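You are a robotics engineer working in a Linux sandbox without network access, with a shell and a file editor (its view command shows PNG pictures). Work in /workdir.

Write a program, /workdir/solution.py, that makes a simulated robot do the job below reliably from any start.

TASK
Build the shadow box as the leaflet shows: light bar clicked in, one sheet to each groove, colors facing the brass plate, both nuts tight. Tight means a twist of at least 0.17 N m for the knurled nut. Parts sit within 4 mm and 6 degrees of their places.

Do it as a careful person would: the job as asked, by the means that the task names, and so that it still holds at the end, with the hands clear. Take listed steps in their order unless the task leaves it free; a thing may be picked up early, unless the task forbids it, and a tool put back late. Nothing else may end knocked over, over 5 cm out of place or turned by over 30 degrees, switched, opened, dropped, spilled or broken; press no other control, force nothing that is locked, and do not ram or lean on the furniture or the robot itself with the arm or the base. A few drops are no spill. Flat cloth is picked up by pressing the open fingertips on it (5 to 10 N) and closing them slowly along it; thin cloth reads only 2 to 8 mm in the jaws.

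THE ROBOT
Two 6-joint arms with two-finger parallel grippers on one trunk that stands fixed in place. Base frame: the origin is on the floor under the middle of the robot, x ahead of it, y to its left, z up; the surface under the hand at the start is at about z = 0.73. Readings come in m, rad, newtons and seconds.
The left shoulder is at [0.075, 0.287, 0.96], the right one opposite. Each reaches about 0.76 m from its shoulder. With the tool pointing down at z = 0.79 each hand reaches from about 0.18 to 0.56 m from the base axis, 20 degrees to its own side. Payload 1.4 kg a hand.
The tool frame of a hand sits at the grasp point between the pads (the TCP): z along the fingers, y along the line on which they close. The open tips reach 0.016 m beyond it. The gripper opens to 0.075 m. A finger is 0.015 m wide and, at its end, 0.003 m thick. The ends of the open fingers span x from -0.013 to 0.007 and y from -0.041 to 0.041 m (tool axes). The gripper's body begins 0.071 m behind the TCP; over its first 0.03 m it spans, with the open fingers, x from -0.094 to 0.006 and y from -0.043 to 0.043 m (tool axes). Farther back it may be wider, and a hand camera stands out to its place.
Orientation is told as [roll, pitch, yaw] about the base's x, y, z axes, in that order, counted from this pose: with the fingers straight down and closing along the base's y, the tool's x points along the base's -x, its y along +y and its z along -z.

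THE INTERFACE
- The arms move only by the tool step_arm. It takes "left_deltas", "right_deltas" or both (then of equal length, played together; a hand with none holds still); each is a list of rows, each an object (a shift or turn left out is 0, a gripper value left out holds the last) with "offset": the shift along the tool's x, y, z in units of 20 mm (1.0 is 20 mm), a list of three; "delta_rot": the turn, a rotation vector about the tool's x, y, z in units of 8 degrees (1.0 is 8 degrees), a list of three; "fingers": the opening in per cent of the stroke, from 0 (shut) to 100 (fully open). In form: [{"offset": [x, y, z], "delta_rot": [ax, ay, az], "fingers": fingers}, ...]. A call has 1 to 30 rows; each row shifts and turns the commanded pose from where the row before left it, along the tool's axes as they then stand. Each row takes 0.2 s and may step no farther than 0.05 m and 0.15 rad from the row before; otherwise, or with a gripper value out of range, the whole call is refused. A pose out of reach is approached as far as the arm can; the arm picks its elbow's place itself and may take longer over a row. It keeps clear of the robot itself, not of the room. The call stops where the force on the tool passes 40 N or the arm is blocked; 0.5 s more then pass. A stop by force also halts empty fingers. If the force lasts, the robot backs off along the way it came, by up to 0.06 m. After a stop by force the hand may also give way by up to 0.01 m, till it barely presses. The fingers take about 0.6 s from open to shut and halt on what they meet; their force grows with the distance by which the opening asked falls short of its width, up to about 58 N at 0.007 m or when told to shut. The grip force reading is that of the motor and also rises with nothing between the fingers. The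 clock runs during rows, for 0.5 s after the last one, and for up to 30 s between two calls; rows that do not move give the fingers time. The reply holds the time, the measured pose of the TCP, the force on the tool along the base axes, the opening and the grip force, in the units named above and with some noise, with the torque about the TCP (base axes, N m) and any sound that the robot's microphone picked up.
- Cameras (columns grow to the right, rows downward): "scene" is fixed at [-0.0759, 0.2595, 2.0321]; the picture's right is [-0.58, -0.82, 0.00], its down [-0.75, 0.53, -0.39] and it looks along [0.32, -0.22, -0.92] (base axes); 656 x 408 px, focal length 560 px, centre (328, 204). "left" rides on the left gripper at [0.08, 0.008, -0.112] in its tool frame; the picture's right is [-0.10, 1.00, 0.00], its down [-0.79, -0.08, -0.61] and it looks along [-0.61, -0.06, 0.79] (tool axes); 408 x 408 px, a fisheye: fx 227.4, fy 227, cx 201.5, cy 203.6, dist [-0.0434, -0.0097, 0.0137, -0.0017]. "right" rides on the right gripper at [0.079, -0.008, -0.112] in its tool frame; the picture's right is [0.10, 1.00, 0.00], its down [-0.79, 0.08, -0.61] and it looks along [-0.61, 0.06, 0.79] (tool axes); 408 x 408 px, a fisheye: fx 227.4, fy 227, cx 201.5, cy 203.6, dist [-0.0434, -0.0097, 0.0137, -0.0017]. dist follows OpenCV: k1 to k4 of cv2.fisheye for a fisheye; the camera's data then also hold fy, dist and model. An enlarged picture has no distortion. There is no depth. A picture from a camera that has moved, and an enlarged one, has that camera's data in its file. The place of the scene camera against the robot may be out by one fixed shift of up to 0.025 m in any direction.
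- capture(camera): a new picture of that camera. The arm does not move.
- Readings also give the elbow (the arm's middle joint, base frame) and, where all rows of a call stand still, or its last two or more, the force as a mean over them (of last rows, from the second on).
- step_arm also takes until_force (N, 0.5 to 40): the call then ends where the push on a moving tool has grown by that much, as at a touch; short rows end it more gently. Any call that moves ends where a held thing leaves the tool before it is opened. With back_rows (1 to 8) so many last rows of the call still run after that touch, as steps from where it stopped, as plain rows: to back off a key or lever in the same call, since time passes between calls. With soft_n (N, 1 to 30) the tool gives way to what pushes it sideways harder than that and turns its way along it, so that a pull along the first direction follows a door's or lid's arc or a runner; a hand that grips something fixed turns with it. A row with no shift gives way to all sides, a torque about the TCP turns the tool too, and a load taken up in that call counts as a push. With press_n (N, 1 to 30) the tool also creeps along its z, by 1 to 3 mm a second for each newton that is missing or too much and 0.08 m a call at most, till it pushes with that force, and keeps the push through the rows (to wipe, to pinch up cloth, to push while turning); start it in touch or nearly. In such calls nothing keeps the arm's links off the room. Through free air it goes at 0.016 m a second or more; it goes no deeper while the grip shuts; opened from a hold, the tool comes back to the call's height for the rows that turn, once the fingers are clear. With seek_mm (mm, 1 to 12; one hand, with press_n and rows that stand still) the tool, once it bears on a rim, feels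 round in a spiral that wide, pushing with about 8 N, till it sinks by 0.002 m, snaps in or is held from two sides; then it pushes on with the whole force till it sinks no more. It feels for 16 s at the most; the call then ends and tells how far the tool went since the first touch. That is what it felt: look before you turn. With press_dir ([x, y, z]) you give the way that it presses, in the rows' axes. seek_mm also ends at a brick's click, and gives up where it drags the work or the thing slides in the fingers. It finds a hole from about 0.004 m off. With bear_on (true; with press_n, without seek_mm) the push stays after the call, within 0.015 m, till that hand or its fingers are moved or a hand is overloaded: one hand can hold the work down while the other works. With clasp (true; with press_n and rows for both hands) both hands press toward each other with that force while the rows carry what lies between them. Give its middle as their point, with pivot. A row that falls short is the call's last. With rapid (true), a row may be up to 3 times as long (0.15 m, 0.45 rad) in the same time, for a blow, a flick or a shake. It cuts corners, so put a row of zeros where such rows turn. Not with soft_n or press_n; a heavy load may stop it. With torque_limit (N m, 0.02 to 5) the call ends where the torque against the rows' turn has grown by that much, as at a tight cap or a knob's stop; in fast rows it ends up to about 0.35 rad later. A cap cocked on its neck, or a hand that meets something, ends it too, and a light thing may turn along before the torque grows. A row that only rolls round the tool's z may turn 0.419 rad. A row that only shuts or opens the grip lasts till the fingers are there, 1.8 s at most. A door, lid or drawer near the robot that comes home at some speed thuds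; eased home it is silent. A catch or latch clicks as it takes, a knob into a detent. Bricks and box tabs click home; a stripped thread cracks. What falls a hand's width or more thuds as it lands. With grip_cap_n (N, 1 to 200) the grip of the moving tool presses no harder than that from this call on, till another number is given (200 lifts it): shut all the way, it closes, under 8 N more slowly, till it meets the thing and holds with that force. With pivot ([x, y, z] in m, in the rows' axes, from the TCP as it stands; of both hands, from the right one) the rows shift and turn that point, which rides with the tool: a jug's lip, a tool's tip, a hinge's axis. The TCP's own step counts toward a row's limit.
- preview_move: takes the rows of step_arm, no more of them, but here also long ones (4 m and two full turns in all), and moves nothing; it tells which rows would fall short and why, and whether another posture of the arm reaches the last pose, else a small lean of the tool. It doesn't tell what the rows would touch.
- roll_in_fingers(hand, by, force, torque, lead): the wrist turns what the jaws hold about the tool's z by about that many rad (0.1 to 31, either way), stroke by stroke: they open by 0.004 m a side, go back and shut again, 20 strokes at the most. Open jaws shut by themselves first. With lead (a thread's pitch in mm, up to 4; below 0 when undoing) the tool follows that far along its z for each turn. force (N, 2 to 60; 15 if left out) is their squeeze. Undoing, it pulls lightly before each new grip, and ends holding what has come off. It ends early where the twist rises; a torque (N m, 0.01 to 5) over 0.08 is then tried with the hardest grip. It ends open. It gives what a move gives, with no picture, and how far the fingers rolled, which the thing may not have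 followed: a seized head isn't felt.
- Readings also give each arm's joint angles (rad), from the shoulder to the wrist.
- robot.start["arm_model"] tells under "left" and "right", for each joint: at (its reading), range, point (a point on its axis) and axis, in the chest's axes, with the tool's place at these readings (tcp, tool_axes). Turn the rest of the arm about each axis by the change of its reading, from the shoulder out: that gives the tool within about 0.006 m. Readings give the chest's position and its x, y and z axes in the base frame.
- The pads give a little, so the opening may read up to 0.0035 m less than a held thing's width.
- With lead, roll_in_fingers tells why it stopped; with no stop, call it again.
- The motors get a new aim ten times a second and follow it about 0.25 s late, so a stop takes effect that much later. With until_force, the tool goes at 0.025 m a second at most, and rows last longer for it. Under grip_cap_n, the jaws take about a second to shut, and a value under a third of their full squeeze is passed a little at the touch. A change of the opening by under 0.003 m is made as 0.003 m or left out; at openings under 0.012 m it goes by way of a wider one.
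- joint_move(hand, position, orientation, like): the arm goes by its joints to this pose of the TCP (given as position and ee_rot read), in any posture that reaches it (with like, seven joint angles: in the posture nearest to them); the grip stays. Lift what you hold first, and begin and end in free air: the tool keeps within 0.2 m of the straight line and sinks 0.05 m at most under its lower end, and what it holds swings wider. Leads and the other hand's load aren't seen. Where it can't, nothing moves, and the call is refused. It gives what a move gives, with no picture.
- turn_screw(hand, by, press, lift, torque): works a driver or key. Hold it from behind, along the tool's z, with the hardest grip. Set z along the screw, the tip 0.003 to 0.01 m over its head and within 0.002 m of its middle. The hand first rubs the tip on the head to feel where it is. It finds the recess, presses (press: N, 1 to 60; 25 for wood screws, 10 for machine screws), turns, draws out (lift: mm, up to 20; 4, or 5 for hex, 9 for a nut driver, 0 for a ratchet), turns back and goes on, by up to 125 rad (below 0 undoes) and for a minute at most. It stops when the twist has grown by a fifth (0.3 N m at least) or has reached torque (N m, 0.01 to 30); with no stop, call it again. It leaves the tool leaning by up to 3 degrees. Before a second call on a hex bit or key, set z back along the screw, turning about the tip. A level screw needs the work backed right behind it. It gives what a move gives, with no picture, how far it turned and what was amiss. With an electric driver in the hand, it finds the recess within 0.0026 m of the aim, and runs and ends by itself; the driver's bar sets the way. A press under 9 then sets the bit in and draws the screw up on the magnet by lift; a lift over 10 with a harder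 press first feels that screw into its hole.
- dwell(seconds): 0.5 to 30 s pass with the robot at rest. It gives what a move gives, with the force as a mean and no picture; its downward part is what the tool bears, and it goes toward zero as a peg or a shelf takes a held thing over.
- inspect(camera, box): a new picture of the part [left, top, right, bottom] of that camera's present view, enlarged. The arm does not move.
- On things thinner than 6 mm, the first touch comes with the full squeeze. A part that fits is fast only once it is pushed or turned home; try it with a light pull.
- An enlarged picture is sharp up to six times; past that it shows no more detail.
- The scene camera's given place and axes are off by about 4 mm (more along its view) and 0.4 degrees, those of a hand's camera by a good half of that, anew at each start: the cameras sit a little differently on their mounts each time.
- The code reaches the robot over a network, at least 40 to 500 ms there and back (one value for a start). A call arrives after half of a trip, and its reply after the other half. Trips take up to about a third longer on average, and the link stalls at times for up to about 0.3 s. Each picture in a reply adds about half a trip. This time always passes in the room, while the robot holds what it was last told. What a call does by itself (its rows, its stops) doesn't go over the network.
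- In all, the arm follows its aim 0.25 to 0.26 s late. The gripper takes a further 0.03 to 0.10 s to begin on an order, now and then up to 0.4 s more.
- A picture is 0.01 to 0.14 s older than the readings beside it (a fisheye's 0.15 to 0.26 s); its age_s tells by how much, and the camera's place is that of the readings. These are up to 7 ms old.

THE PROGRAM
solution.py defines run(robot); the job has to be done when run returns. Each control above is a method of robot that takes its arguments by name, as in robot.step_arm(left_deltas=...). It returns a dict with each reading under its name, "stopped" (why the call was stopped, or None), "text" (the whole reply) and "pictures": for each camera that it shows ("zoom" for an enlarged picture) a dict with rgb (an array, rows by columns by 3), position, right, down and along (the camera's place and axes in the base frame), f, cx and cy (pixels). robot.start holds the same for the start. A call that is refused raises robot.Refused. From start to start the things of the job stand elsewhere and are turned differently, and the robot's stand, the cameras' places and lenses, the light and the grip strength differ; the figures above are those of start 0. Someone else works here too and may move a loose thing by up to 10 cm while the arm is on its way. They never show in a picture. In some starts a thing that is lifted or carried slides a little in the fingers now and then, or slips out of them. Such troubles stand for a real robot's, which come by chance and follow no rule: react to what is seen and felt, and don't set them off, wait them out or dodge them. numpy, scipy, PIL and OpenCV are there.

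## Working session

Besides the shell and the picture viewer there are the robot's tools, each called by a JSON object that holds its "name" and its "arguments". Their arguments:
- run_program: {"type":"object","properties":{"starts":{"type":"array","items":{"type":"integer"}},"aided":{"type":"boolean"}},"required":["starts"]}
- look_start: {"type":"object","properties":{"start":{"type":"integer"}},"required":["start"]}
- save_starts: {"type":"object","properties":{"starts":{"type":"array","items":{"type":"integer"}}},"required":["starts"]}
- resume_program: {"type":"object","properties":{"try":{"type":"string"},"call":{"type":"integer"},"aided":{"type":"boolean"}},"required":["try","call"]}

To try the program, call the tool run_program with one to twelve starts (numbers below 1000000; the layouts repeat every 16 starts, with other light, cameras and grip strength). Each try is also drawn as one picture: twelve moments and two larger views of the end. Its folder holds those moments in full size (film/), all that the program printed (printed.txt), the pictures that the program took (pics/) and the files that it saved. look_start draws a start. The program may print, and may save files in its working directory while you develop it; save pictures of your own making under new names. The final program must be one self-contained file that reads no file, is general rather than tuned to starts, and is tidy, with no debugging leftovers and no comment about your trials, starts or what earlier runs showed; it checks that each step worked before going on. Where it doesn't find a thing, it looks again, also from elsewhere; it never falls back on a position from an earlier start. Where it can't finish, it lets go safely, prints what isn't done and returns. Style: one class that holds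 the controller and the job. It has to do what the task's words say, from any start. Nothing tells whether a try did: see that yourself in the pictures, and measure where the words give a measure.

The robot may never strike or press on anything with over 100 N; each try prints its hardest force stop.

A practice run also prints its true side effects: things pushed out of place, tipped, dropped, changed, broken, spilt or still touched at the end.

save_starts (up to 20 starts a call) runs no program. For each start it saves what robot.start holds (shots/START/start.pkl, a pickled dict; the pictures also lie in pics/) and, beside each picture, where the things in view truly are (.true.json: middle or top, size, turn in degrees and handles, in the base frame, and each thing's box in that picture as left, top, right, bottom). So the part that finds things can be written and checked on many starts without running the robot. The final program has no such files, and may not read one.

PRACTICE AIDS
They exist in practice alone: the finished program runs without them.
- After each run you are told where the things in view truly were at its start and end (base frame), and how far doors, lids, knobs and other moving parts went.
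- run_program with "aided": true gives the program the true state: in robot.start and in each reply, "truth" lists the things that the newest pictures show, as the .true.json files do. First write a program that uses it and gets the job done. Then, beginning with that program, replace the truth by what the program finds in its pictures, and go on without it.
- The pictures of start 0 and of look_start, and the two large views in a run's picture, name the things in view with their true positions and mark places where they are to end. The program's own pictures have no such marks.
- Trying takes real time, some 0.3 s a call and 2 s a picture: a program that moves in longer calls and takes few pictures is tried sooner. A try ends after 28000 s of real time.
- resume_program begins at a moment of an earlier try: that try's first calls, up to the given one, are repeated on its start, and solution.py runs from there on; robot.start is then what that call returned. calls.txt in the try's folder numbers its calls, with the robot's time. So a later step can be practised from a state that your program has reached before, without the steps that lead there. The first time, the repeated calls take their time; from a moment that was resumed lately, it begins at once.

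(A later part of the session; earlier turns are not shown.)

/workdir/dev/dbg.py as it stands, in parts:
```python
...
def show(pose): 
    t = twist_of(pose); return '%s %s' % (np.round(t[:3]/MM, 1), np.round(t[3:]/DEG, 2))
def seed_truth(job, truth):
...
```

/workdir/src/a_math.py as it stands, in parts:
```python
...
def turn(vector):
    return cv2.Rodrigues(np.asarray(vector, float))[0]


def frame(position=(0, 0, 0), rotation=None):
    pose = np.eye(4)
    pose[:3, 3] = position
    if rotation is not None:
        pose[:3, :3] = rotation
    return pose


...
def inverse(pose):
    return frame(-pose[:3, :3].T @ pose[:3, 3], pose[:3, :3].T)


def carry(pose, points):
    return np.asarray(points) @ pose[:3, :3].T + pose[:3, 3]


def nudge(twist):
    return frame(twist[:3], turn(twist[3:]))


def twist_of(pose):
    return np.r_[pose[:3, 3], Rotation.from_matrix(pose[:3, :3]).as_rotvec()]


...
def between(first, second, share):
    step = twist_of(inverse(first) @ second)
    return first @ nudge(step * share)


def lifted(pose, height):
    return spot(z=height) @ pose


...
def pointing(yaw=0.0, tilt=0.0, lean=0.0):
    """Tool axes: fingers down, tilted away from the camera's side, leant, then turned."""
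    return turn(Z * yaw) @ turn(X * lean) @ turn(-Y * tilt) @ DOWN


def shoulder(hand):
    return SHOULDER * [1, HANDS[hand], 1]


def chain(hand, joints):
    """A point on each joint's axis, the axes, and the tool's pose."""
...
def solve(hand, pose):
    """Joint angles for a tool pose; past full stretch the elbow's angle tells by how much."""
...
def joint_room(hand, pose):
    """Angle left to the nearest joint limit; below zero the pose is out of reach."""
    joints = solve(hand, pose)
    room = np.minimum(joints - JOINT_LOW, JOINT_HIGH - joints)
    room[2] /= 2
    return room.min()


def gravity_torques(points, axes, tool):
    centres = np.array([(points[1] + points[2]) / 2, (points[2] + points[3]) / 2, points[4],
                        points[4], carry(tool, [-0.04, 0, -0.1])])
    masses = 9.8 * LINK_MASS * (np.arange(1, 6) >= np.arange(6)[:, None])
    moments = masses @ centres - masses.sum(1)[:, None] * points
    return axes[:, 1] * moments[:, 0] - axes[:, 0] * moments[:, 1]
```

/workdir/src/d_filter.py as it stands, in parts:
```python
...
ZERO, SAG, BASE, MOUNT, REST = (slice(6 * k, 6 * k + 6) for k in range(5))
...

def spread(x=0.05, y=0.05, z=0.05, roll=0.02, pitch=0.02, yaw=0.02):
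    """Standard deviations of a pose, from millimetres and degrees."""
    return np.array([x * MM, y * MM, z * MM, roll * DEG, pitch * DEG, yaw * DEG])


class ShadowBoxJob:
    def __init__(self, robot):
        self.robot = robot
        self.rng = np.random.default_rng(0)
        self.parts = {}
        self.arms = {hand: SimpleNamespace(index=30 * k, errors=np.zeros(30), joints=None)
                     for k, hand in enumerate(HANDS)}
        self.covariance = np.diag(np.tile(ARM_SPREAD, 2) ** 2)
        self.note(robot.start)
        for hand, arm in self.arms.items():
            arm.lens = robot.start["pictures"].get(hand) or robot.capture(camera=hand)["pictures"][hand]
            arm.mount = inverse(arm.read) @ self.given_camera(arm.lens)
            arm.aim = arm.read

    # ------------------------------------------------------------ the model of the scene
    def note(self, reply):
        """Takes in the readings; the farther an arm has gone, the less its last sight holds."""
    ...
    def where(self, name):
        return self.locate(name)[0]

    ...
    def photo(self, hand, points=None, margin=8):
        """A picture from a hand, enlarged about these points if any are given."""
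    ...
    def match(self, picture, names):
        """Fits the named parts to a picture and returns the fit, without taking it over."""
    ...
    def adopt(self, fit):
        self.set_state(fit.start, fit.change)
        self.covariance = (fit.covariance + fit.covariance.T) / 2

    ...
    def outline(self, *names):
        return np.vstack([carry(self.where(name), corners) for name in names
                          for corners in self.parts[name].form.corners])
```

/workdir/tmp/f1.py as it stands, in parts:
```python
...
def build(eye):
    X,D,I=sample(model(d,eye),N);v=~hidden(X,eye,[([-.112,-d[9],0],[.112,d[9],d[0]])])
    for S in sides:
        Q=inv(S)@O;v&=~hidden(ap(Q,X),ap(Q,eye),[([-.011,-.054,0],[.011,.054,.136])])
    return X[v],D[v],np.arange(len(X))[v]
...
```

View /workdir/tmp/m.png

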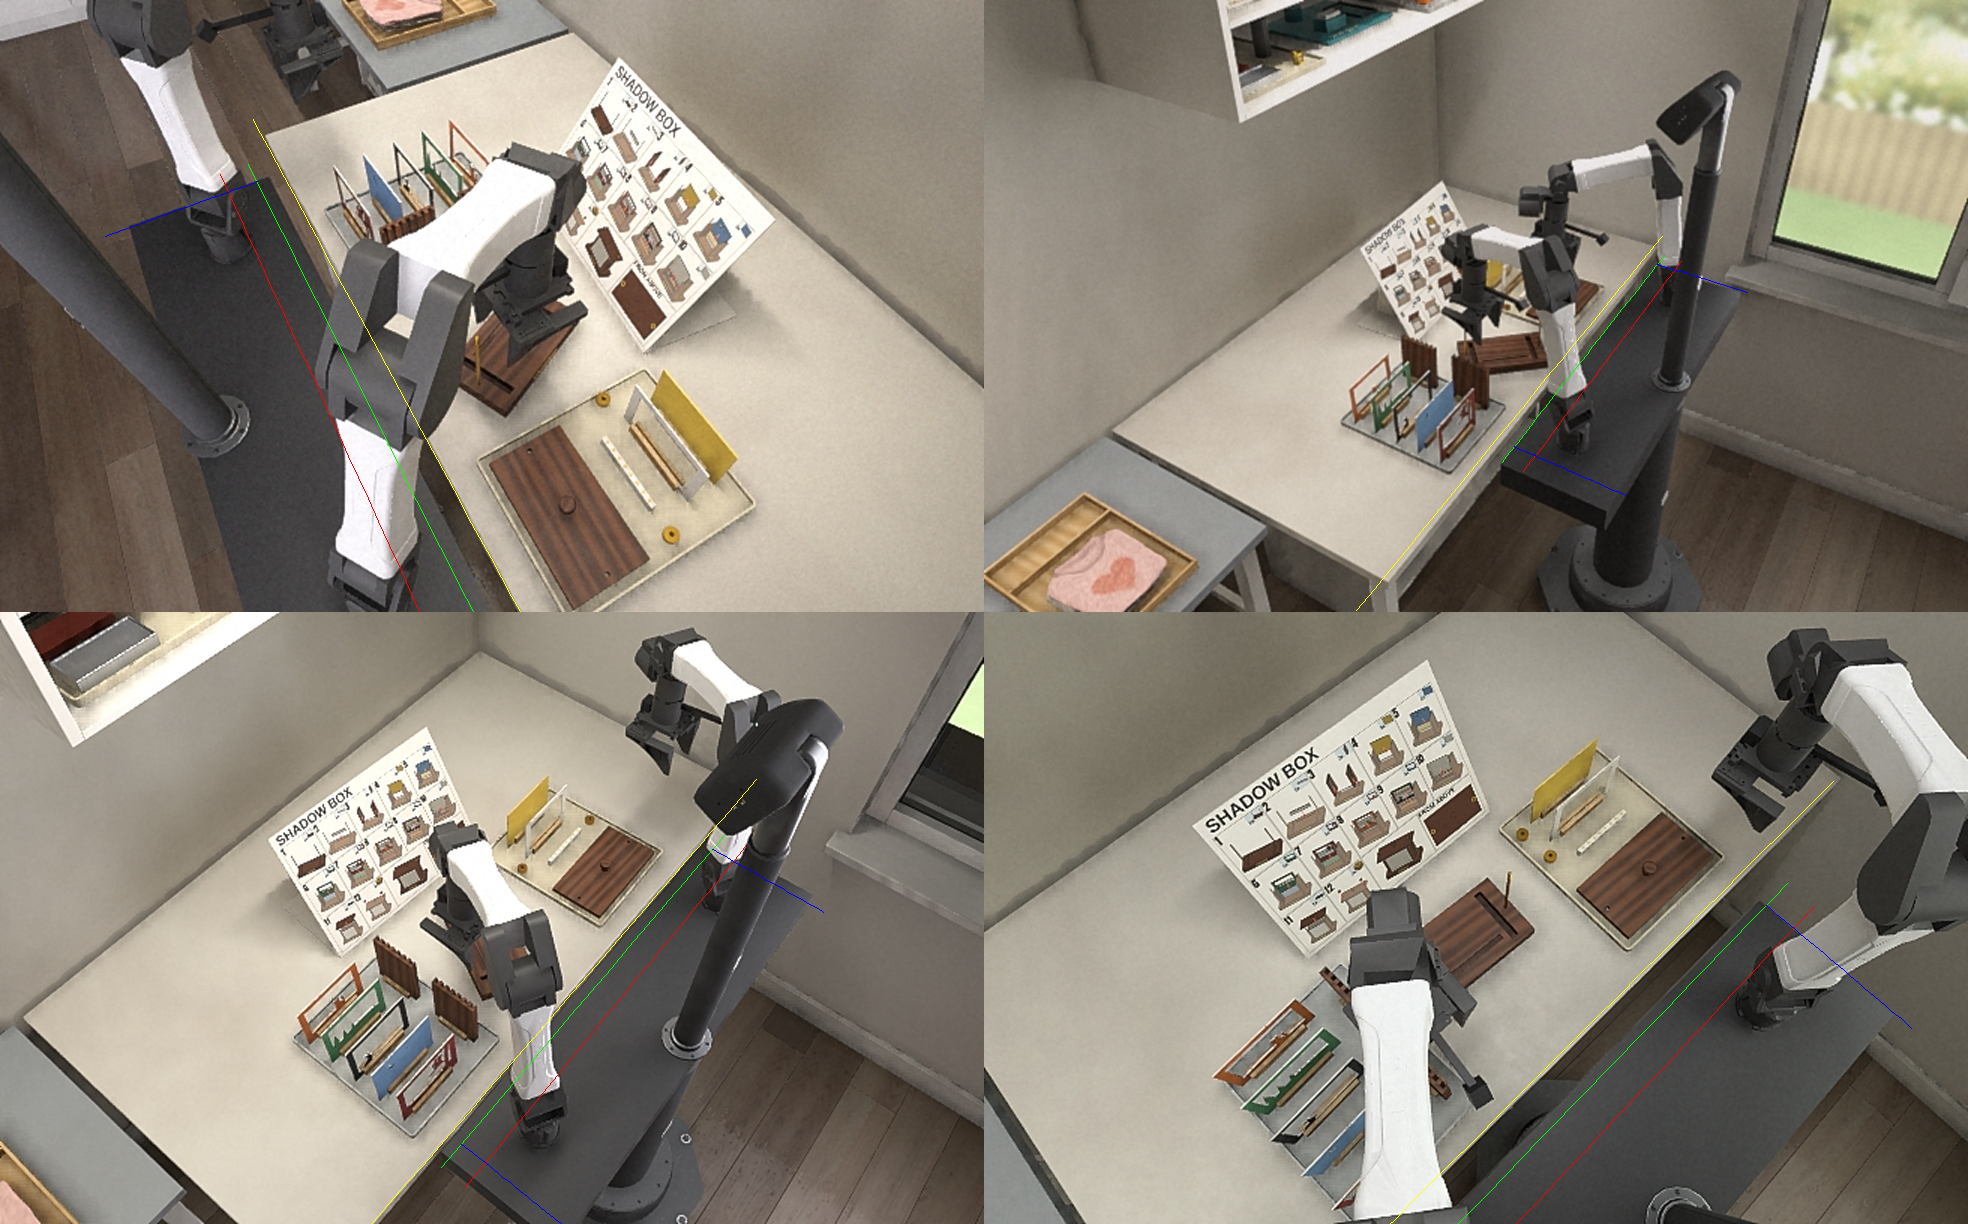

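```bash
cd /workdir; cat > src/e_motion.py <<'E'

    # ------------------------------------------------------------ moving

    def joints_for(self, hand, pose):
        """The readings at which the tool truly stands at this pose."""
        errors, base = self.arms[hand].errors, frame(shoulder(hand))
        plain = base @ inverse(base @ nudge(errors[BASE])) @ pose @ inverse(nudge(errors[REST]))
        joints = solve(hand, plain) - errors[ZERO]
        return joints - errors[SAG] * gravity_torques(*chain(hand, joints))

    def rows_to(self, hand, aim):
        arm = self.arms[hand]
        step = twist_of(inverse(arm.aim) @ aim)
        count = int(max(np.linalg.norm(step[:3]) / 0.049, np.linalg.norm(step[3:]) / 0.148)) + 1
        arm.aim = aim
        return [{"offset": list(turn(-step[3:] * k / count) @ step[:3] / count / 0.02),
                 "delta_rot": list(step[3:] / count / (8 * DEG))} for k in range(count)]

    def play(self, hand, path, free=True, **options):
        """Passes through joint readings, one a row, and leads each joint by its friction."""
        arm, rows = self.arms[hand], []
        start = last = arm.joints
        way = ((solve(hand, arm.aim) - start - arm.droop) / arm.friction).clip(-1, 1)
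        for joints in path:
            way, last = (way + (joints - last) / 0.002).clip(-1, 1), joints
            aim = (joints + arm.droop + way * arm.friction).clip(JOINT_LOW - 0.05, JOINT_HIGH - 0.005)
            rows += self.rows_to(hand, chain(hand, aim)[2])
        for k in range(0, len(rows), 30):
            self.note(self.robot.step_arm(**{hand + "_deltas": rows[k:k + 30]}, **options))
            if self.reply["stopped"]:
                arm.aim = chain(hand, arm.joints + arm.droop)[2]
                arm.trust[:, 0, 0] += 0.008 ** 2
                return False
        if free:
            self.learn_lag(hand, way, arm.joints - start)
        return True

    def learn_lag(self, hand, way, travel):
        """Each joint that has just slid shows its droop plus or minus its friction."""
        arm = self.arms[hand]
        surprise = solve(hand, arm.aim) - arm.joints - arm.droop - way * arm.friction
        arm.trust[:, 0, 0] += 0.0005 ** 2 + 0.005 ** 2 * min(np.linalg.norm(travel), 1)
        arm.trust[:, 1, 1] += 0.0003 ** 2
        for k in np.flatnonzero(abs(way) == 1):
            slope = np.array([1, way[k]])
            gain = arm.trust[k] @ slope / (slope @ arm.trust[k] @ slope + 0.003 ** 2)
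            arm.trust[k] -= np.outer(gain, slope @ arm.trust[k])
            arm.droop[k] += gain[0] * surprise[k]
            arm.friction[k] = np.clip(arm.friction[k] + gain[1] * surprise[k], 0.002, 0.03)

    def glide(self, hand, *poses, pace=0.012, **options):
        """Moves the tool along straight lines, by about pace a row."""
        path, last = [], self.where(hand)
        for pose in poses:
            step = twist_of(inverse(last) @ pose)
            count = int(max(np.linalg.norm(step[:3]), 0.25 * np.linalg.norm(step[3:])) / pace) + 1
            path += [self.joints_for(hand, between(last, pose, (k + 1) / count)) for k in range(count)]
            last = pose
        return self.play(hand, path, **options)

    def swing(self, hand, *postures, pace=0.1):
        """Moves by the joints, starting and ending gently."""
        stops = np.array([self.arms[hand].joints, *postures])
        lengths = np.r_[0, np.cumsum(np.linalg.norm(np.diff(stops, axis=0), axis=1))]
        count = int(lengths[-1] / pace) + 3
        speeds = np.minimum(np.minimum(np.arange(count) + 1, count - np.arange(count)), 3)
        reached = np.cumsum(speeds) / speeds.sum() * lengths[-1]
        return self.play(hand, np.array([np.interp(reached, lengths, q) for q in stops.T]).T)

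    def grip(self, hand, gap, **options):
        rows = [{"fingers": float(np.clip(gap / 0.075 * 100, 0, 100))}]
        self.note(self.robot.step_arm(**{hand + "_deltas": rows}, **options))
        return self.arms[hand].gap
E
python3 - <<'E'
s=open('/workdir/src/d_filter.py').read()
s=s.replace("""            arm.aim = arm.read
""","""            arm.aim, arm.droop, arm.friction = arm.read, np.zeros(6), FRICTION.copy()
            arm.trust = np.tile(np.diag([0.006, 0.003]) ** 2, (6, 1, 1))
""")
s=s.replace("""

def spread(x=""","""FRICTION = np.array([0.005, 0.012, 0.011, 0.007, 0.007, 0.007])


def spread(x=""",1)
open('/workdir/src/d_filter.py','w').write(s)
E
cat > dev/build.sh <<'E'
#!/bin/bash
# usage: dev/build.sh experiment.py  -> solution.py
cd /workdir; cat src/[a-y]_*.py dev/dbg.py dev/devjob.py "$@" > solution.py; python3 -m py_compile solution.py && echo built
E
chmod +x dev/build.sh
cat > dev/devjob.py <<'E'

import pickle, time, traceback
LOG = open('log.txt', 'w')
def say(*a): print(*a, file=LOG, flush=True)
class Dev(ShadowBoxJob):
    def __init__(self, robot):
        self.records = []; self.tag = ''
        super().__init__(robot)
    def develop(self, hand, picture):
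        self.records.append(dict(cam=hand, pic=dict(picture), tag=self.tag, r={k: v for k, v in self.reply.items() if k not in ('pictures', 'text')},
            state=self.snapshot()))
        return super().develop(hand, picture)
    def snapshot(self):
        return dict(cov=self.covariance.astype(np.float64).copy(), errors={h: a.errors.copy() for h, a in self.arms.items()},
            parts={n: (p.index, p.pose.copy(), p.parent) for n, p in self.parts.items()})
    def save(self): pickle.dump(self.records, open('log.pkl', 'wb'))
    def goto(self, hand, pose, **k):
        q = self.joints_for(hand, pose)
        if min((q - JOINT_LOW).min(), (JOINT_HIGH - q).min()) < 0: say('UNREACHABLE', hand, show(pose), q); return False
        ok = self.swing(hand, q, **k)
        if not ok: say('STOP', self.reply['stopped'])
        return ok
    def err(self, hand, pose):
        a = self.where(hand); return np.r_[(a[:3, 3] - pose[:3, 3]) / MM, twist_of(a @ inverse(pose))[3:] / DEG]
    def rest(self, hand): self.note(self.robot.step_arm(**{hand + '_deltas': [{}]}))
def P(p, yaw=0, tilt=0, lean=0): return frame(p, pointing(yaw * DEG, tilt * DEG, lean * DEG))
E
cat > dev/e6.py <<'E'
def run(robot):
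    j=Dev(robot);rng=np.random.default_rng(1)
    for h,s in HANDS.items(): j.goto(h,P([.3,.33*s,1.0],0,10))
    for h,s in HANDS.items():
        for x in (.22,.19,.17,.15,.13):
            for tilt in (0,20):
                a=j.arms[h].aim;b=P([x,.278*s,.84],-90*s,tilt);m=P([x,.278*s,.95],-90*s,tilt)
                rows=[]
                for p,q in((a,m),(m,b)):
                    t=twist_of(inverse(p)@q);rows.append({'offset':list(t[:3]/.02),'delta_rot':list(t[3:]/8/DEG)})
                r=robot.preview_move(**{h+'_deltas':rows});say(h,x,tilt,joint_room(h,b),r['text'][:600])
        break
    h='right';A=j.arms[h]
    for trial in range(14):
        T=P(np.array([.33,-.1,.99])+rng.normal(size=3)*[.02,.02,.003],90,25)
        j.goto(h,P([.33,-.22,1.0],40,20));j.goto(h,T);say('long',j.err(h,T))
        for k in range(3):
            j.glide(h,T);say(' fix',j.err(h,T))
        if trial%2:
            for k in range(1,7):
                Q=lifted(T,-.004*k);j.glide(h,Q,pace=.002);say('  dn',j.err(h,Q))
        else:
            for k in range(1,4):
                Q=lifted(T,-.012*k);j.glide(h,Q,pace=.003);say('  DN',j.err(h,Q))
        say('droop',A.droop*1e3,'fric',A.friction*1e3)
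E
dev/build.sh dev/e6.py
```

```text
built
```

{"name": "run_program", "arguments": {"starts": [14]}}

```text
start 14: the program ran to its end; ended at 207 s after 145 calls; force stops 0; side effects: none; picture: runs/009_start14/film.png
truly, at the start (base frame, m): shadow box plinth middle [0.379, -0.006, 0.813], turned 175.0 degrees; grooved side middle [0.284, 0.189, 0.801], turned -89.0 degrees; grooved side middle [0.434, 0.192, 0.801], turned -89.0 degrees; rabbit paper-cut middle [0.359, 0.323, 0.791], turned -89.0 degrees; cat paper-cut middle [0.483, 0.326, 0.791], turned -89.0 degrees; squirrel paper-cut middle [0.235, 0.32, 0.791], turned -89.0 degrees; fir paper-cut middle [0.421, 0.324, 0.791], turned -89.0 degrees; moon paper-cut middle [0.296, 0.322, 0.791], turned -89.0 degrees; front pane middle [0.433, -0.289, 0.791], turned -90.0 degrees; back board middle [0.483, -0.289, 0.791], turned -90.0 degrees; shadow box lid middle [0.271, -0.289, 0.753], turned -90.0 degrees; light bar middle [0.378, -0.289, 0.744], turned -90.0 degrees; knurled nut middle [0.43, -0.178, 0.742], turned 145.0 degrees; knurled nut middle [0.378, -0.39, 0.742], turned 90.0 degrees; woodwork tray middle [0.354, -0.289, 0.742], turned -90.0 degrees; paper-cut tray middle [0.357, 0.285, 0.742], turned -89.0 degrees
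truly, at the end (base frame, m): shadow box plinth middle [0.379, -0.006, 0.813], turned 175.0 degrees; grooved side middle [0.284, 0.189, 0.801], turned -89.0 degrees; grooved side middle [0.434, 0.192, 0.801], turned -89.0 degrees; rabbit paper-cut middle [0.359, 0.323, 0.791], turned -89.0 degrees; cat paper-cut middle [0.483, 0.326, 0.791], turned -89.0 degrees; squirrel paper-cut middle [0.235, 0.32, 0.791], turned -89.0 degrees; fir paper-cut middle [0.421, 0.324, 0.791], turned -89.0 degrees; moon paper-cut middle [0.296, 0.322, 0.791], turned -89.0 degrees; front pane middle [0.433, -0.289, 0.791], turned -90.0 degrees; back board middle [0.483, -0.289, 0.791], turned -90.0 degrees; shadow box lid middle [0.271, -0.289, 0.753], turned -90.0 degrees; light bar middle [0.378, -0.289, 0.744], turned -90.0 degrees; knurled nut middle [0.43, -0.178, 0.742], turned 145.0 degrees; knurled nut middle [0.378, -0.39, 0.742], turned 90.0 degrees; paper-cut tray middle [0.357, 0.285, 0.742], turned -89.0 degrees; woodwork tray middle [0.354, -0.289, 0.742], turned -90.0 degrees
```

```bash
cd /workdir; cut -c1-420 runs/009_start14/log.txt | head -120
```

```text
left 0.22 0 0.22218077996301822 every row is in reach
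left 0.22 20 0.206486514922398 every row is in reach
left 0.19 0 0.17929725324127266 left hand would fall short: row 2 (row 2: the arm would meet the robot's body; short by 0.036 m and 0.0 rad; no clear posture reaches the last pose from here)
left 0.19 20 0.16265319643845988 left hand would fall short: row 2 (row 2: the arm would meet the robot's body; short by 0.081 m and 0.0 rad; no clear posture reaches the last pose from here)
left 0.17 0 0.15423458171157178 left hand would fall short: row 2 (row 2: the arm would meet the robot's body; short by 0.11 m and 0.017 rad; no clear posture reaches the last pose from here)
left 0.17 20 0.1371262804452329 left hand would fall short: row 1, 2 (row 1: the arm would meet the robot's body; short by 0.008 m and 0.087 rad; no clear posture reaches the last pose from here)
left 0.15 0 0.13253059683736335 left hand would fall short: row 1, 2 (row 1: the arm would meet the robot's body; short by 0.023 m and 0.209 rad; no clear posture reaches the last pose from here)
left 0.15 20 0.11528747921810734 left hand would fall short: row 1, 2 (row 1: the arm would meet the robot's body; short by 0.026 m and 0.244 rad; no clear posture reaches the last pose from here)
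left 0.13 0 0.11469071605060854 left hand would fall short: row 1, 2 (row 1: the arm would meet the robot's body; short by 0.042 m and 0.349 rad; no clear posture reaches the last pose from here)
left 0.13 20 0.09791855334905764 left hand would fall short: row 1, 2 (row 1: the arm would meet the robot's body; short by 0.044 m and 0.367 rad; no clear posture reaches the last pose from here)
long [-0.31 -0.83 -0.19 -0.31  0.26 -0.1 ]
 fix [ 0.49  0.37 -0.39  0.1   0.    0.18]
 fix [-0.01  0.27 -0.89 -0.02  0.26 -0.21]
 fix [-0.01  0.27 -0.69 -0.19 -0.    0.07]
  DN [ 0.79 -0.63  0.21 -0.02 -0.36  0.01]
  DN [-0.31 -0.23 -1.19 -0.19 -0.    0.13]
  DN [-0.21 -0.13 -0.99 -0.02  0.26 -0.21]
droop [ 0.53 -2.06 -1.16 -1.35  0.27  0.3 ] fric [ 4.28 11.79  9.89  4.65  5.74  4.57]
long [ 1.66  0.09 -1.34 -0.08 -0.1  -0.27]
 fix [ 1.16  0.49  1.96  0.27 -0.47  0.08]
 fix [-0.74 -0.31 -0.04  0.1   0.1   0.06]
 fix [-1.34 -0.51 -0.74 -0.08  0.26  0.19]
  dn [-1.54 -0.01 -1.74 -0.08  0.21  0.17]
  dn [-0.84 -0.51 -0.14 -0.19  0.16 -0.15]
  dn [-0.74 -0.21  0.46 -0.08  0.1  -0.17]
  dn [-1.24 -0.31 -0.34 -0.02  0.36  0.18]
  dn [ 0.06 -0.11  0.36 -0.19 -0.16 -0.06]
  dn [-0.54 -0.31 -1.14 -0.08 -0.1  -0.15]
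droop [ 4.02 -3.99 -2.74 -0.98 -0.63  3.88] fric [ 4.13 11.69  8.31  4.82  6.48  5.5 ]
long [-2.16  0.08 -0.79 -0.36  0.26 -0.1 ]
 fix [ 1.24  0.38 -0.49  0.1   0.1   0.23]
 fix [ 1.24 -0.12  0.21 -0.13 -0.1  -0.15]
 fix [ 0.04  0.48  0.11 -0.02 -0.1  -0.04]
  DN [ 0.24 -0.72  2.01 -0.13 -0.    0.01]
  DN [-0.26  0.28  0.51 -0.02 -0.21  0.09]
  DN [-0.26 -0.22  0.91  0.27  0.1  -0.05]
droop [ 0.41 -1.21 -0.28 -2.11 -0.46  1.95] fric [ 2.94 11.52  9.48  5.88  6.34  5.36]
long [ 0.02 -0.77  0.26 -0.08  0.16 -0.55]
 fix [-0.18  0.63  0.46  0.21  0.1   0.35]
 fix [ 0.02  0.03  0.26 -0.02 -0.    0.01]
 fix [-0.08 -0.17  0.16 -0.02 -0.    0.01]
  dn [-0.08 -0.37  0.96 -0.13  0.1   0.06]
  dn [-0.28 -0.57  0.26  0.1  -0.1  -0.04]
  dn [ 0.42 -0.07 -0.24  0.1  -0.16 -0.06]
  dn [ 0.22  0.13 -1.24  0.04  0.1   0.06]
  dn [-0.08 -0.27  0.36  0.04 -0.05 -0.01]
  dn [ 0.22 -0.67 -0.64 -0.19 -0.    0.01]
droop [-1.08  0.31 -2.37  0.36 -2.18 -1.29] fric [ 3.39 10.81  9.49  6.66  5.83  5.84]
long [ 0.43 -2.04  0.15 -0.08  0.   -0.22]
 fix [-0.27  0.06  0.05 -0.19 -0.    0.18]
 fix [ 1.03  0.86  0.45  0.1  -0.16 -0.06]
 fix [ 0.33 -0.34 -0.35 -0.02  0.   -0.22]
  DN [ 0.23  0.66  0.55  0.32 -0.1   0.08]
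  DN [-0.67  0.46 -0.95  0.04  0.1   0.23]
  DN [ 0.63 -0.14 -0.15 -0.02 -0.1  -0.21]
droop [ 2.36 -2.63 -4.97  1.82  0.18  2.38] fric [ 3.62 11.24  8.96  5.69  6.17  5.17]
long [-0.48 -1.29 -1.12 -0.31  0.21 -0.18]
 fix [ 0.72  0.51  0.58  0.1  -0.21  0.32]
 fix [ 0.52  0.41  0.58  0.1  -0.05 -0.13]
 fix [ 0.22  0.11  0.08  0.1  -0.1   0.08]
  dn [ 0.32  0.41  0.18 -0.02 -0.    0.13]
  dn [-0.08  0.41  0.68  0.1  -0.16  0.11]
  dn [-0.08 -0.29 -1.02  0.1  -0.   -0.22]
  dn [-0.68 -0.19 -0.32 -0.08 -0.    0.18]
  dn [-0.18  0.31  0.68 -0.02  0.   -0.1 ]
  dn [ 0.62 -0.29  0.18 -0.08  0.1  -0.23]
droop [ 2.82 -2.77 -1.84 -1.16  0.53  1.58] fric [ 3.53 11.04  8.43  5.42  6.36  4.9 ]
long [-0.86 -0.26  0.48  0.04 -0.21 -0.03]
 fix [-0.36 -0.06 -0.62 -0.13 -0.1   0.08]
 fix [ 0.54 -0.06 -0.52 -0.19 -0.    0.18]
 fix [ 0.94 -0.16  0.78  0.1  -0.   -0.22]
  DN [-0.46  0.74  1.78 -0.02  0.1   0.23]
  DN [ 0.14  0.24 -0.02  0.21 -0.26 -0.05]
  DN [-0.16 -0.06 -0.32  0.1  -0.   -0.1 ]
droop [ 1.77 -0.23 -4.6   2.09 -1.42  0.12] fric [ 3.24 12.05  9.63  6.29  6.75  4.77]
long [ 0.31  0.52 -1.42 -0.08  0.26 -0.21]
 fix [ 0.51  0.32  1.18  0.1  -0.16  0.34]
 fix [ 0.71  0.42  0.78  0.21 -0.21 -0.2 ]
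 fix [-0.99 -0.38 -0.32 -0.02  0.1   0.12]
  dn [-0.09 -0.88 -1.22 -0.19 -0.    0.01]
  dn [-0.69  0.72 -0.02 -0.08  0.1   0.12]
  dn [ 0.31 -0.58 -1.42 -0.02  0.1  -0.17]
  dn [-0.59  0.32  0.98 -0.02  0.1   0.06]
  dn [ 0.31 -0.88  0.68 -0.02  0.   -0.1 ]
  dn [ 0.01  0.52 -0.32  0.1  -0.1   0.14]
droop [ 0.59 -0.25 -6.67  2.37 -1.56  1.56] fric [ 2.67 11.34  9.4   5.54  6.47  4.23]
long [ 0.02 -1.32  0.02  0.27 -0.   -0.27]
 fix [ 0.52  0.38 -1.68 -0.31  0.21  0.05]
 fix [ 0.22 -0.52  0.82 -0.02 -0.1  -0.04]
 fix [ 0.12 -0.32  0.82 -0.02 -0.16  0.11]
  DN [-0.08  0.38 -0.18 -0.02 -0.16  0.11]
  DN [ 0.02  0.18 -0.08  0.1   0.26 -0.21]
  DN [ 0.52  0.68 -0.68 -0.08  0.26  0.02]
droop [ 1.88 -1.71 -6.69  3.44  1.4   4.53] fric [3.11 9.21 9.37 5.3  5.83 4.31]
long [-0.06  0.43  0.85  0.21  0.1  -0.46]
 fix [-0.46  0.33  0.15 -0.02 -0.    0.13]
 fix [ 0.64 -0.67 -0.25 -0.02 -0.1   0.14]
 fix [-0.96  0.23 -0.55 -0.19  0.16  0.2 ]
  dn [ 0.24 -0.67  0.15 -0.08  0.21 -0.12]
  dn [-0.76  0.03 -1.85 -0.02  0.1  -0.05]
  dn [-0.16  0.43  0.35 -0.02 -0.1  -0.04]
  dn [ 0.64 -0.07 -1.45  0.1  -0.   -0.22]
  dn [ 0.24 -0.37 -0.35  0.1  -0.1  -0.04]
  dn [-0.16  0.23  1.25 -0.02 -0.1   0.08]
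droop [-0.23  0.42 -6.54  5.66  2.91 -1.13] fric [2.52 9.18 8.63 4.87 5.61 5.15]
long [ 0.04 -1.96 -0.17  0.04 -0.1  -0.32]
 fix [-0.06  0.14  0.33 -0.13  0.21  0.11]
 fix [ 0.44 -0.46  0.63 -0.13  0.1   0.06]
 fix [ 0.64  0.54  0.43 -0.02  0.   -0.1 ]
  DN [ 0.04  0.64  0.03 -0.13  0.1  -0.05]
  DN [ 0.94 -0.46 -0.67  0.1  -0.   -0.1 ]
  DN [ 0.04  0.94  0.33  0.1  -0.26  0.18]
droop [ 0.89  0.39 -7.01  4.2  -1.78 -1.33] fric [ 2.33 10.38 10.84  6.06  5.18  4.73]
long [ 0.34 -1.83  1.31 -0.02  0.   -0.39]
 fix [ 2.94  1.57  1.51  0.38 -0.72 -0.04]
 fix [-0.66  0.77 -1.59 -0.08 -0.1   0.36]
 fix [-0.46 -0.93 -0.59 -0.13  0.36 -0.22]
  dn [-0.16  1.27 -0.39  0.21  0.1   0.06]
  dn [-0.06 -0.03 -0.69  0.1   0.    0.13]
  dn [-0.16  0.77  1.41  0.1  -0.1   0.14]
```

```bash
cd /workdir; tail -22 runs/009_start14/log.txt | grep droop; cat >> dev/devjob.py <<'E'
def look(j, hand, *names, least=.3, zoom=None, margin=8):
    pic = j.photo(hand, j.outline(*names) if zoom is None else zoom, margin)
    a = j.where(hand); f = j.match(pic, names)
    if f.quality >= least: j.adopt(f)
    say('look', hand, names, 'q %.2f n %d s %.1f' % (f.quality, f.count, f.surprise), show(inverse(a) @ j.where(hand)))
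    return pic
def take(j, hand, name):
    pose = inverse(j.where(hand)) @ j.where(name); j.put(name, pose, spread(1.5, 1.5, 1.5, 1.5, 1.5, 1.5), parent=hand)
def leave(j, name): j.put(name, j.where(name), spread(2, 2, 2, 1, 1, 1))
def ball(p, r): return np.array(p) + np.array(list(product((-r, r), repeat=3))) * .6
E
cat > dev/e7.py <<'E'
def run(robot):
    j=Dev(robot)
    try: body(j)
    except Exception: traceback.print_exc()
    j.save()
def body(j):
    seed_truth(j,j.robot.capture(camera='scene')['truth'])
    for h,s in HANDS.items(): j.goto(h,P([.3,.33*s,1.0],0,10))
    for h,s in HANDS.items():
        tray='paper tray' if s>0 else 'wood tray'
        for p in (P([.34,.12*s,1.0],-60*s,5),P([.40,.2*s,.97],-100*s,10),P([.27,.2*s,1.0],-20*s,-15)):
            j.goto(h,p);j.rest(h);j.tag='plinth';look(j,h,'plinth')
        for p in (P([.33,.3*s,1.03],0,-30),P([.42,.3*s,.98],-90*s,-30),P([.38,.22*s,.98],60*s,-25)):
            j.goto(h,p);j.rest(h);j.tag='tray';j.photo(h)
            for n in (['side0','side1'],['moon'],['cat']) if s>0 else (['lid'],['bar'],['back','front']):
                j.tag=n[0];look(j,h,*n)
            if s<0:
                j.tag='nut';look(j,h,'nut0',least=2);look(j,h,'nut1',least=2)
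        j.goto(h,P([.3,.33*s,1.0],0,10))
    # the right hand seen by the left
    j.goto('left',P([.33,.17,.98],-90,52))
    for yaw,g in((0,75),(90,75),(90,2),(-40,30)):
        j.goto('right',P([.33,-.12,.95],yaw,0));j.grip('right',g*MM);j.rest('right');j.tag='hand'
        j.photo('left');j.photo('left',ball(carry(j.where('right'),[0,0,-.08]),.15));j.photo('left',ball(j.where('right')[:3,3],.04))
    j.goto('right',P([.3,-.3,1.0],0,10))
    # bar, nut and lid held up
    j.goto('left',P([.33,.17,.97],-90,60))
    h='right'
    for name,z,yaw,gap in(('bar',.027,90,40),('nut0',.024,20,50),('lid',.042,90,60)):
        W=j.where(name);G=P(W[:3,3]+[0,0,z-.004],yaw,0)
        j.grip(h,gap*MM);j.goto(h,lifted(G,.16));j.glide(h,lifted(G,.05));j.rest(h);j.tag=name;look(j,h,name)
        G=P(j.where(name)[:3,3]+[0,0,z-.004],yaw,0);j.glide(h,lifted(G,.02));j.glide(h,G,pace=.005);j.rest(h);j.photo(h,j.outline(name))
        say(name,'gap',j.grip(h,0));take(j,h,name)
        j.glide(h,lifted(G,.04),pace=.006);j.glide(h,lifted(G,.2));j.rest(h);j.tag='held '+name;look(j,h,name,least=2)
        for p in(P([.33,-.13,1.03],90,30),P([.33,-.1,1.03],30,15)):
            j.goto(h,p,pace=.06);j.rest(h);look(j,'left',name,least=2,margin=14)
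        j.goto(h,lifted(G,.2),pace=.06);j.glide(h,lifted(G,.02));j.glide(h,G,pace=.004);j.grip(h,gap*MM);leave(j,name);j.glide(h,lifted(G,.16))
    j.goto('right',P([.33,-.17,.95],90,55))
    h='left';j.goto(h,P([.3,.3,1.0],0,10))
    name='side1';W=j.where(name);G=P(W[:3,3]+[0,0,.132],1,10)
    j.grip(h,.045);j.goto(h,lifted(G,.06));j.rest(h);j.tag='side';look(j,h,name)
    G=P(j.where(name)[:3,3]+[0,0,.132],1,10);j.glide(h,lifted(G,.02));j.glide(h,G,pace=.005)
    say(name,'gap',j.grip(h,0));take(j,h,name)
    j.glide(h,lifted(G,.04),pace=.006);j.glide(h,lifted(G,.12));j.rest(h);j.tag='held side';look(j,h,name,least=2)
    for p in(P([.35,.1,1.07],0,10),P([.35,.1,1.07],-90,10),P([.35,.12,1.07],-70,50),P([.35,.12,1.07],0,10,-35)):
        j.goto(h,p,pace=.06);j.rest(h);look(j,'right',name,least=2,margin=14)
        S=j.where(name)
        for c in([0,.045,0],[0,-.045,0]): j.photo('right',ball(carry(S,c),.02))
    j.goto(h,lifted(G,.12),pace=.06);j.glide(h,lifted(G,.04));j.glide(h,G,pace=.004);j.grip(h,.045);leave(j,name);j.glide(h,lifted(G,.12))
    j.goto(h,P([.3,.3,1.0],0,10))
    h='right';j.grip(h,.075);j.goto(h,P([.379,-.1,.95],90,-10));j.glide(h,P([.379,-.02,.85],90,-10));j.rest(h);j.tag='mortise';look(j,h,'plinth')
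    W=j.where('plinth')
    for c in([.078,.045,.026],[.078,-.045,.026],[-.078,.045,.026],[.055,.035,.026],[-.055,.035,.026],[0,.035,.026]): j.photo(h,ball(carry(W,c),.012))
    j.glide(h,P([.379,-.1,.95],90,-10))
E
dev/build.sh dev/e7.py
```

```text
droop [ 1.25  2.18 -5.55  0.88 -2.04 -0.64] fric [ 2.37 10.52 10.1   5.59  5.73  3.68]
droop [ 0.39  0.01 -9.49  3.8   1.39 -2.52] fric [ 2.43 10.45 10.03  5.84  5.59  4.18]
droop [ 2.95  3.18 -9.22  2.78 -1.97 -2.21] fric [ 2.02  9.97 10.27  5.71  6.12  5.4 ]
built
```

{"name": "run_program", "arguments": {"starts": [14], "aided": true}}

```text
start 14: the program ran to its end; ended at 338 s after 212 calls; force stops 0; side effects: none; picture: runs/010_start14/film.png
truly, at the start (base frame, m): shadow box plinth middle [0.379, -0.006, 0.813], turned 175.0 degrees; grooved side middle [0.284, 0.189, 0.801], turned -89.0 degrees; grooved side middle [0.434, 0.192, 0.801], turned -89.0 degrees; rabbit paper-cut middle [0.359, 0.323, 0.791], turned -89.0 degrees; cat paper-cut middle [0.483, 0.326, 0.791], turned -89.0 degrees; squirrel paper-cut middle [0.235, 0.32, 0.791], turned -89.0 degrees; fir paper-cut middle [0.421, 0.324, 0.791], turned -89.0 degrees; moon paper-cut middle [0.296, 0.322, 0.791], turned -89.0 degrees; front pane middle [0.433, -0.289, 0.791], turned -90.0 degrees; back board middle [0.483, -0.289, 0.791], turned -90.0 degrees; shadow box lid middle [0.271, -0.289, 0.753], turned -90.0 degrees; light bar middle [0.378, -0.289, 0.744], turned -90.0 degrees; knurled nut middle [0.43, -0.178, 0.742], turned 145.0 degrees; knurled nut middle [0.378, -0.39, 0.742], turned 90.0 degrees; woodwork tray middle [0.354, -0.289, 0.742], turned -90.0 degrees; paper-cut tray middle [0.357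, 0.285, 0.742], turned -89.0 degrees
truly, at the end (base frame, m): shadow box plinth middle [0.379, -0.006, 0.813], turned 175.0 degrees; grooved side middle [0.284, 0.189, 0.801], turned -89.0 degrees; grooved side middle [0.437, 0.192, 0.801], turned -89.0 degrees; rabbit paper-cut middle [0.359, 0.323, 0.791], turned -89.0 degrees; cat paper-cut middle [0.483, 0.326, 0.791], turned -89.0 degrees; squirrel paper-cut middle [0.235, 0.32, 0.791], turned -89.0 degrees; fir paper-cut middle [0.421, 0.324, 0.791], turned -89.0 degrees; moon paper-cut middle [0.296, 0.322, 0.791], turned -89.0 degrees; front pane middle [0.456, -0.286, 0.791], turned -72.0 degrees; back board middle [0.511, -0.285, 0.791], turned -73.0 degrees; shadow box lid middle [0.314, -0.338, 0.753], turned -71.0 degrees; light bar middle [0.408, -0.302, 0.744], turned -73.0 degrees; knurled nut middle [0.432, -0.185, 0.742], turned 153.0 degrees; knurled nut middle [0.44, -0.395, 0.742], turned 109.0 degrees; paper-cut tray middle [0.357, 0.285, 0.742], turned -89.0 degrees; woodwork tray middle [0.382, -0.304, 0.742], turned -72.0 degrees
```

```bash
cd /workdir; cat runs/010_start14/printed.txt | head; cut -c1-200 runs/010_start14/log.txt
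```

```text
look left ('plinth',) q 0.85 n 496 s 1.7 [3.  2.7 1.8] [-2.87  2.49 -0.82]
look left ('plinth',) q 0.95 n 400 s 2.0 [-0.9 -1.8  0.4] [0.39 0.24 0.28]
UNREACHABLE left [ 270.  200. 1000.] [ -28.68 -162.68   -3.78] [0.4  0.24 1.54 1.6  1.49 0.04]
look left ('plinth',) q 0.95 n 397 s 0.5 [-0.1  0.1  0. ] [ 0.02 -0.01  0.01]
UNREACHABLE left [ 330.  300. 1030.] [  -0. -150.   -0.] [-0.02  0.65  0.97  2.03  1.51 -0.03]
look left ('side0', 'side1') q 0.65 n 267 s 1.3 [ 0.   0.6 -0.3] [0.01 0.05 0.22]
look left ('moon',) q 0.90 n 243 s 1.0 [-0.   0.1  0.1] [ 0.01 -0.01  0.04]
look left ('cat',) q 0.72 n 147 s 0.9 [ 0.1 -0.1 -0. ] [-0.01  0.   -0.03]
look left ('side0', 'side1') q 0.62 n 160 s 1.7 [-0.6  1.2 -0.9] [-0.3  -0.23 -0.27]
look left ('moon',) q 0.79 n 139 s 1.0 [0.1 0.3 0.2] [ 0.   -0.08  0.1 ]
look left ('cat',) q 0.55 n 160 s 0.7 [-0.   0.  -0.1] [-0.02  0.01 -0.01]
look left ('side0', 'side1') q 0.57 n 279 s 2.6 [-0.1 -2.9 -1.2] [0.5  0.37 0.25]
look left ('moon',) q 0.69 n 114 s 1.0 [-0.   0.1  0. ] [ 0.02 -0.01  0.06]
look left ('cat',) q 0.54 n 144 s 1.8 [ 0.1 -0.  -0.2] [0.02 0.01 0.09]
look right ('plinth',) q 0.85 n 498 s 1.1 [ 5.9 -2.5  2. ] [1.08 2.11 1.88]
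look right ('plinth',) q 0.87 n 421 s 1.7 [-2.3  0.1 -0.3] [-0.2  -0.13 -0.28]
UNREACHABLE right [ 270. -200. 1000.] [  28.68 -162.68    3.78] [0.42 0.24 1.55 1.59 1.52 0.04]
look right ('plinth',) q 0.88 n 420 s 0.5 [-0.1 -0.2  0. ] [-0.03 -0.   -0.03]
UNREACHABLE right [ 330. -300. 1030.] [  -0. -150.   -0.] [-0.    0.64  0.98  2.02  1.54 -0.03]
look right ('lid',) q 0.82 n 274 s 1.7 [ 0.1 -0.1  0.5] [-0.01 -0.1  -0.02]
look right ('bar',) q 0.88 n 352 s 0.7 [ 0.   0.1 -0.2] [0.04 0.03 0.01]
look right ('back', 'front') q 0.65 n 361 s 1.0 [ 0.  -0.1 -0. ] [-0.    0.   -0.01]
look right ('nut0',) q 0.45 n 92 s 0.5 [0. 0. 0.] [0. 0. 0.]
look right ('nut1',) q 0.00 n 0 s 0.0 [0. 0. 0.] [0. 0. 0.]
look right ('lid',) q 0.84 n 261 s 2.1 [-1.7 -0.9  1.9] [ 0.42 -0.37  0.2 ]
look right ('bar',) q 0.79 n 303 s 2.7 [ 0.1 -0.2 -1.2] [ 0.11 -0.04  0.12]
look right ('back', 'front') q 0.55 n 318 s 1.1 [ 0.4 -0.1 -0.3] [-0.02 -0.07  0.04]
look right ('nut0',) q 0.50 n 84 s 0.7 [0. 0. 0.] [0. 0. 0.]
look right ('nut1',) q 0.62 n 88 s 0.3 [0. 0. 0.] [0. 0. 0.]
look right ('lid',) q 0.77 n 211 s 2.3 [ 1.   2.5 -0.2] [-0.54 -0.07 -0.27]
look right ('bar',) q 0.67 n 331 s 3.9 [-0.5  0.7 -0.5] [0.12 0.2  0.08]
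look right ('back', 'front') q 0.51 n 328 s 1.5 [ 0.2 -0.2  0.1] [-0.07 -0.05 -0.06]
look right ('nut0',) q 0.56 n 101 s 0.9 [0. 0. 0.] [0. 0. 0.]
look right ('nut1',) q 0.58 n 27 s 0.5 [0. 0. 0.] [0. 0. 0.]
look right ('bar',) q 0.71 n 327 s 1.5 [ 0.9  0.3 -1. ] [ 0.08 -0.03  0.12]
bar gap 0.0077
look right ('bar',) q 0.80 n 199 s 0.9 [0. 0. 0.] [0. 0. 0.]
look left ('bar',) q 0.59 n 158 s 1.7 [0. 0. 0.] [0. 0. 0.]
look left ('bar',) q 0.54 n 188 s 0.9 [0. 0. 0.] [0. 0. 0.]
look right ('nut0',) q 0.48 n 196 s 1.4 [ 0.4 -0.3 -1.2] [-0.02 -0.08 -0.  ]
nut0 gap 0.0262
look right ('nut0',) q 0.20 n 238 s 3.4 [0. 0. 0.] [0. 0. 0.]
look left ('nut0',) q 0.32 n 72 s 1.1 [0. 0. 0.] [0. 0. 0.]
look left ('nut0',) q 0.18 n 57 s 1.4 [0. 0. 0.] [0. 0. 0.]
look right ('lid',) q 0.07 n 242 s 1.5 [0. 0. 0.] [0. 0. 0.]
lid gap 0.0
look right ('lid',) q 0.29 n 238 s 1.5 [0. 0. 0.] [0. 0. 0.]
look left ('lid',) q 0.02 n 267 s 0.4 [0. 0. 0.] [0. 0. 0.]
look left ('lid',) q 0.02 n 174 s 1.2 [0. 0. 0.] [0. 0. 0.]
look left ('side1',) q 0.61 n 231 s 1.2 [-0.5  0.6 -0.3] [ 0.01  0.01 -0.14]
side1 gap 0.0134
look left ('side1',) q 0.68 n 259 s 0.9 [0. 0. 0.] [0. 0. 0.]
UNREACHABLE left [ 350.  100. 1070.] [  0. 170.   0.] [0.57 0.41 0.93 1.63 1.6  0.55]
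look right ('side1',) q 0.43 n 592 s 1.2 [0. 0. 0.] [0. 0. 0.]
UNREACHABLE left [ 350.  100. 1070.] [122.05 122.05 -10.68] [ 0.62  0.41  0.93  1.68  1.36 -0.95]
look right ('side1',) q 0.43 n 593 s 1.2 [0. 0. 0.] [0. 0. 0.]
look right ('side1',) q 0.47 n 587 s 2.4 [0. 0. 0.] [0. 0. 0.]
look right ('side1',) q 0.41 n 786 s 5.8 [0. 0. 0.] [0. 0. 0.]
look right ('plinth',) q 0.72 n 339 s 2.2 [ 1.9 -0.7  2.4] [-0.06  0.45  0.06]
```

View /workdir/runs/010_start14/film.png

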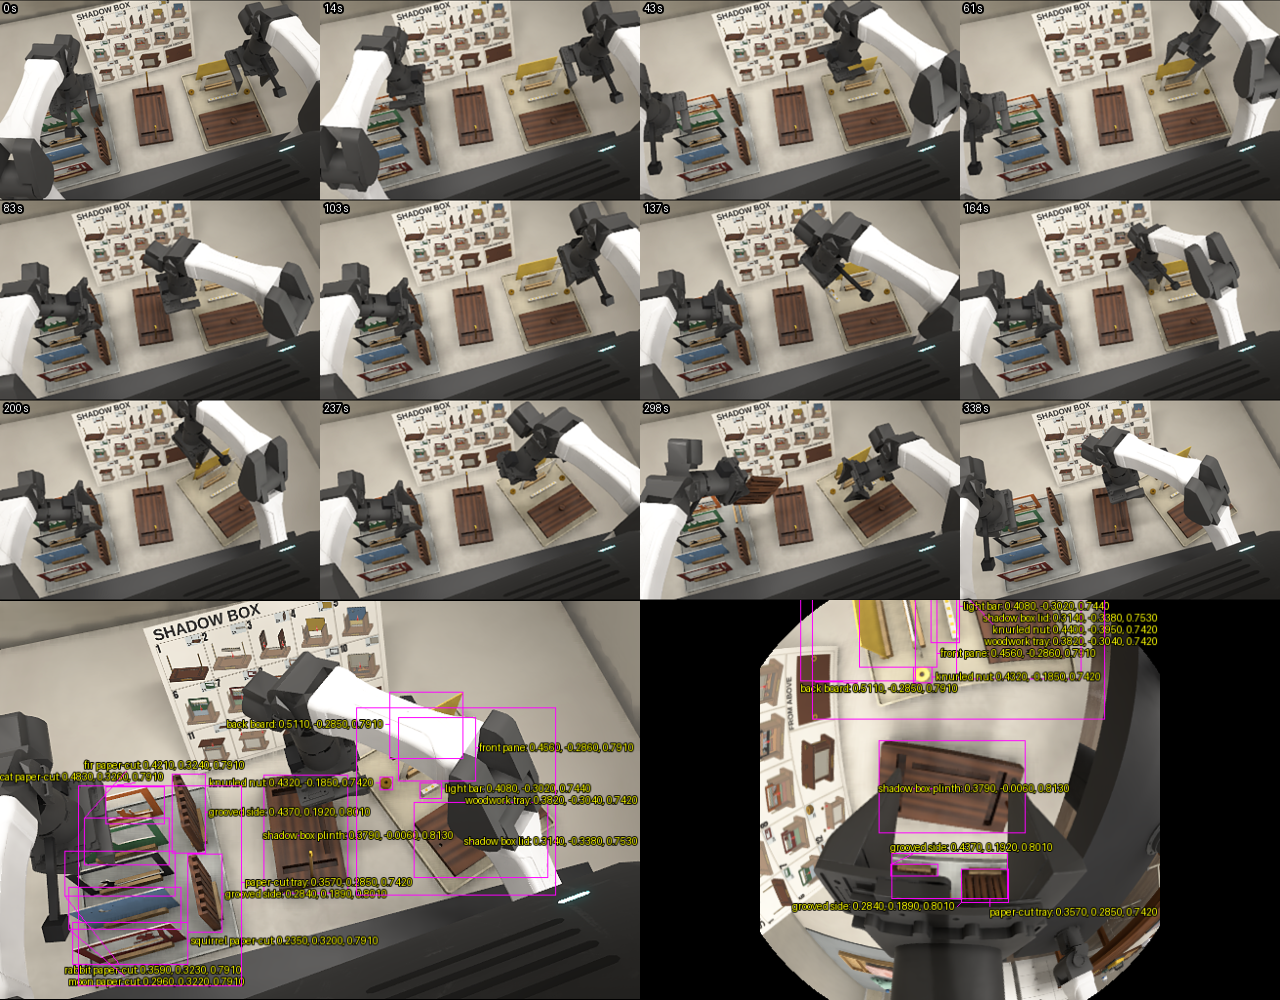

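```bash
cd /workdir; cat > tmp/v.py <<'E'
import pickle,sys,cv2,numpy as np
# v.py run tags(comma)|indices ncols scale
L=pickle.load(open(f'runs/{sys.argv[1]}/log.pkl','rb'))
if len(sys.argv)<3:
    import itertools
    for t,g in itertools.groupby(enumerate(L),lambda a:a[1]['tag']): g=list(g);print(t,g[0][0],g[-1][0],end='; ')
    sys.exit()
sel=[]
for w in sys.argv[2].split(','):
    if w[0].isdigit() or w[0]=='-':
        a=w.split(':');sel+=list(range(int(a[0]),int(a[-1])+1))
    else: sel+=[i for i,l in enumerate(L) if l['tag']==w]
n=int(sys.argv[3]);sc=float(sys.argv[4]);g=float(sys.argv[5]) if len(sys.argv)>5 else 1
ims=[]
for i in sel:
    im=L[i]['pic']['rgb'][...,::-1]
    im=(255*(im/255.)**g).astype(np.uint8)
    im=cv2.resize(im,(int(408*sc),int(408*sc)),interpolation=cv2.INTER_CUBIC);cv2.putText(im,f"{i} {L[i]['tag']}",(4,16),0,.5,(0,0,255),1);ims.append(im)
ims+=[ims[0]*0]*(-len(ims)%n)
cv2.imwrite('tmp/m.png',np.vstack([np.hstack(ims[i:i+n]) for i in range(0,len(ims),n)]))
E
python3 tmp/v.py 010_start14; python3 tmp/v.py 010_start14 hand 3 1.2 .7
```

```text
plinth 0 2; tray 3 3; side0 4 4; moon 5 5; cat 6 6; tray 7 7; side0 8 8; moon 9 9; cat 10 10; tray 11 11; side0 12 12; moon 13 13; cat 14 14; plinth 15 17; tray 18 18; lid 19 19; bar 20 20; back 21 21; nut 22 23; tray 24 24; lid 25 25; bar 26 26; back 27 27; nut 28 29; tray 30 30; lid 31 31; bar 32 32; back 33 33; nut 34 35; hand 36 47; bar 48 49; held bar 50 52; nut0 53 54; held nut0 55 57; lid 58 59; held lid 60 62; side 63 63; held side 64 76; mortise 77 83; 
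```

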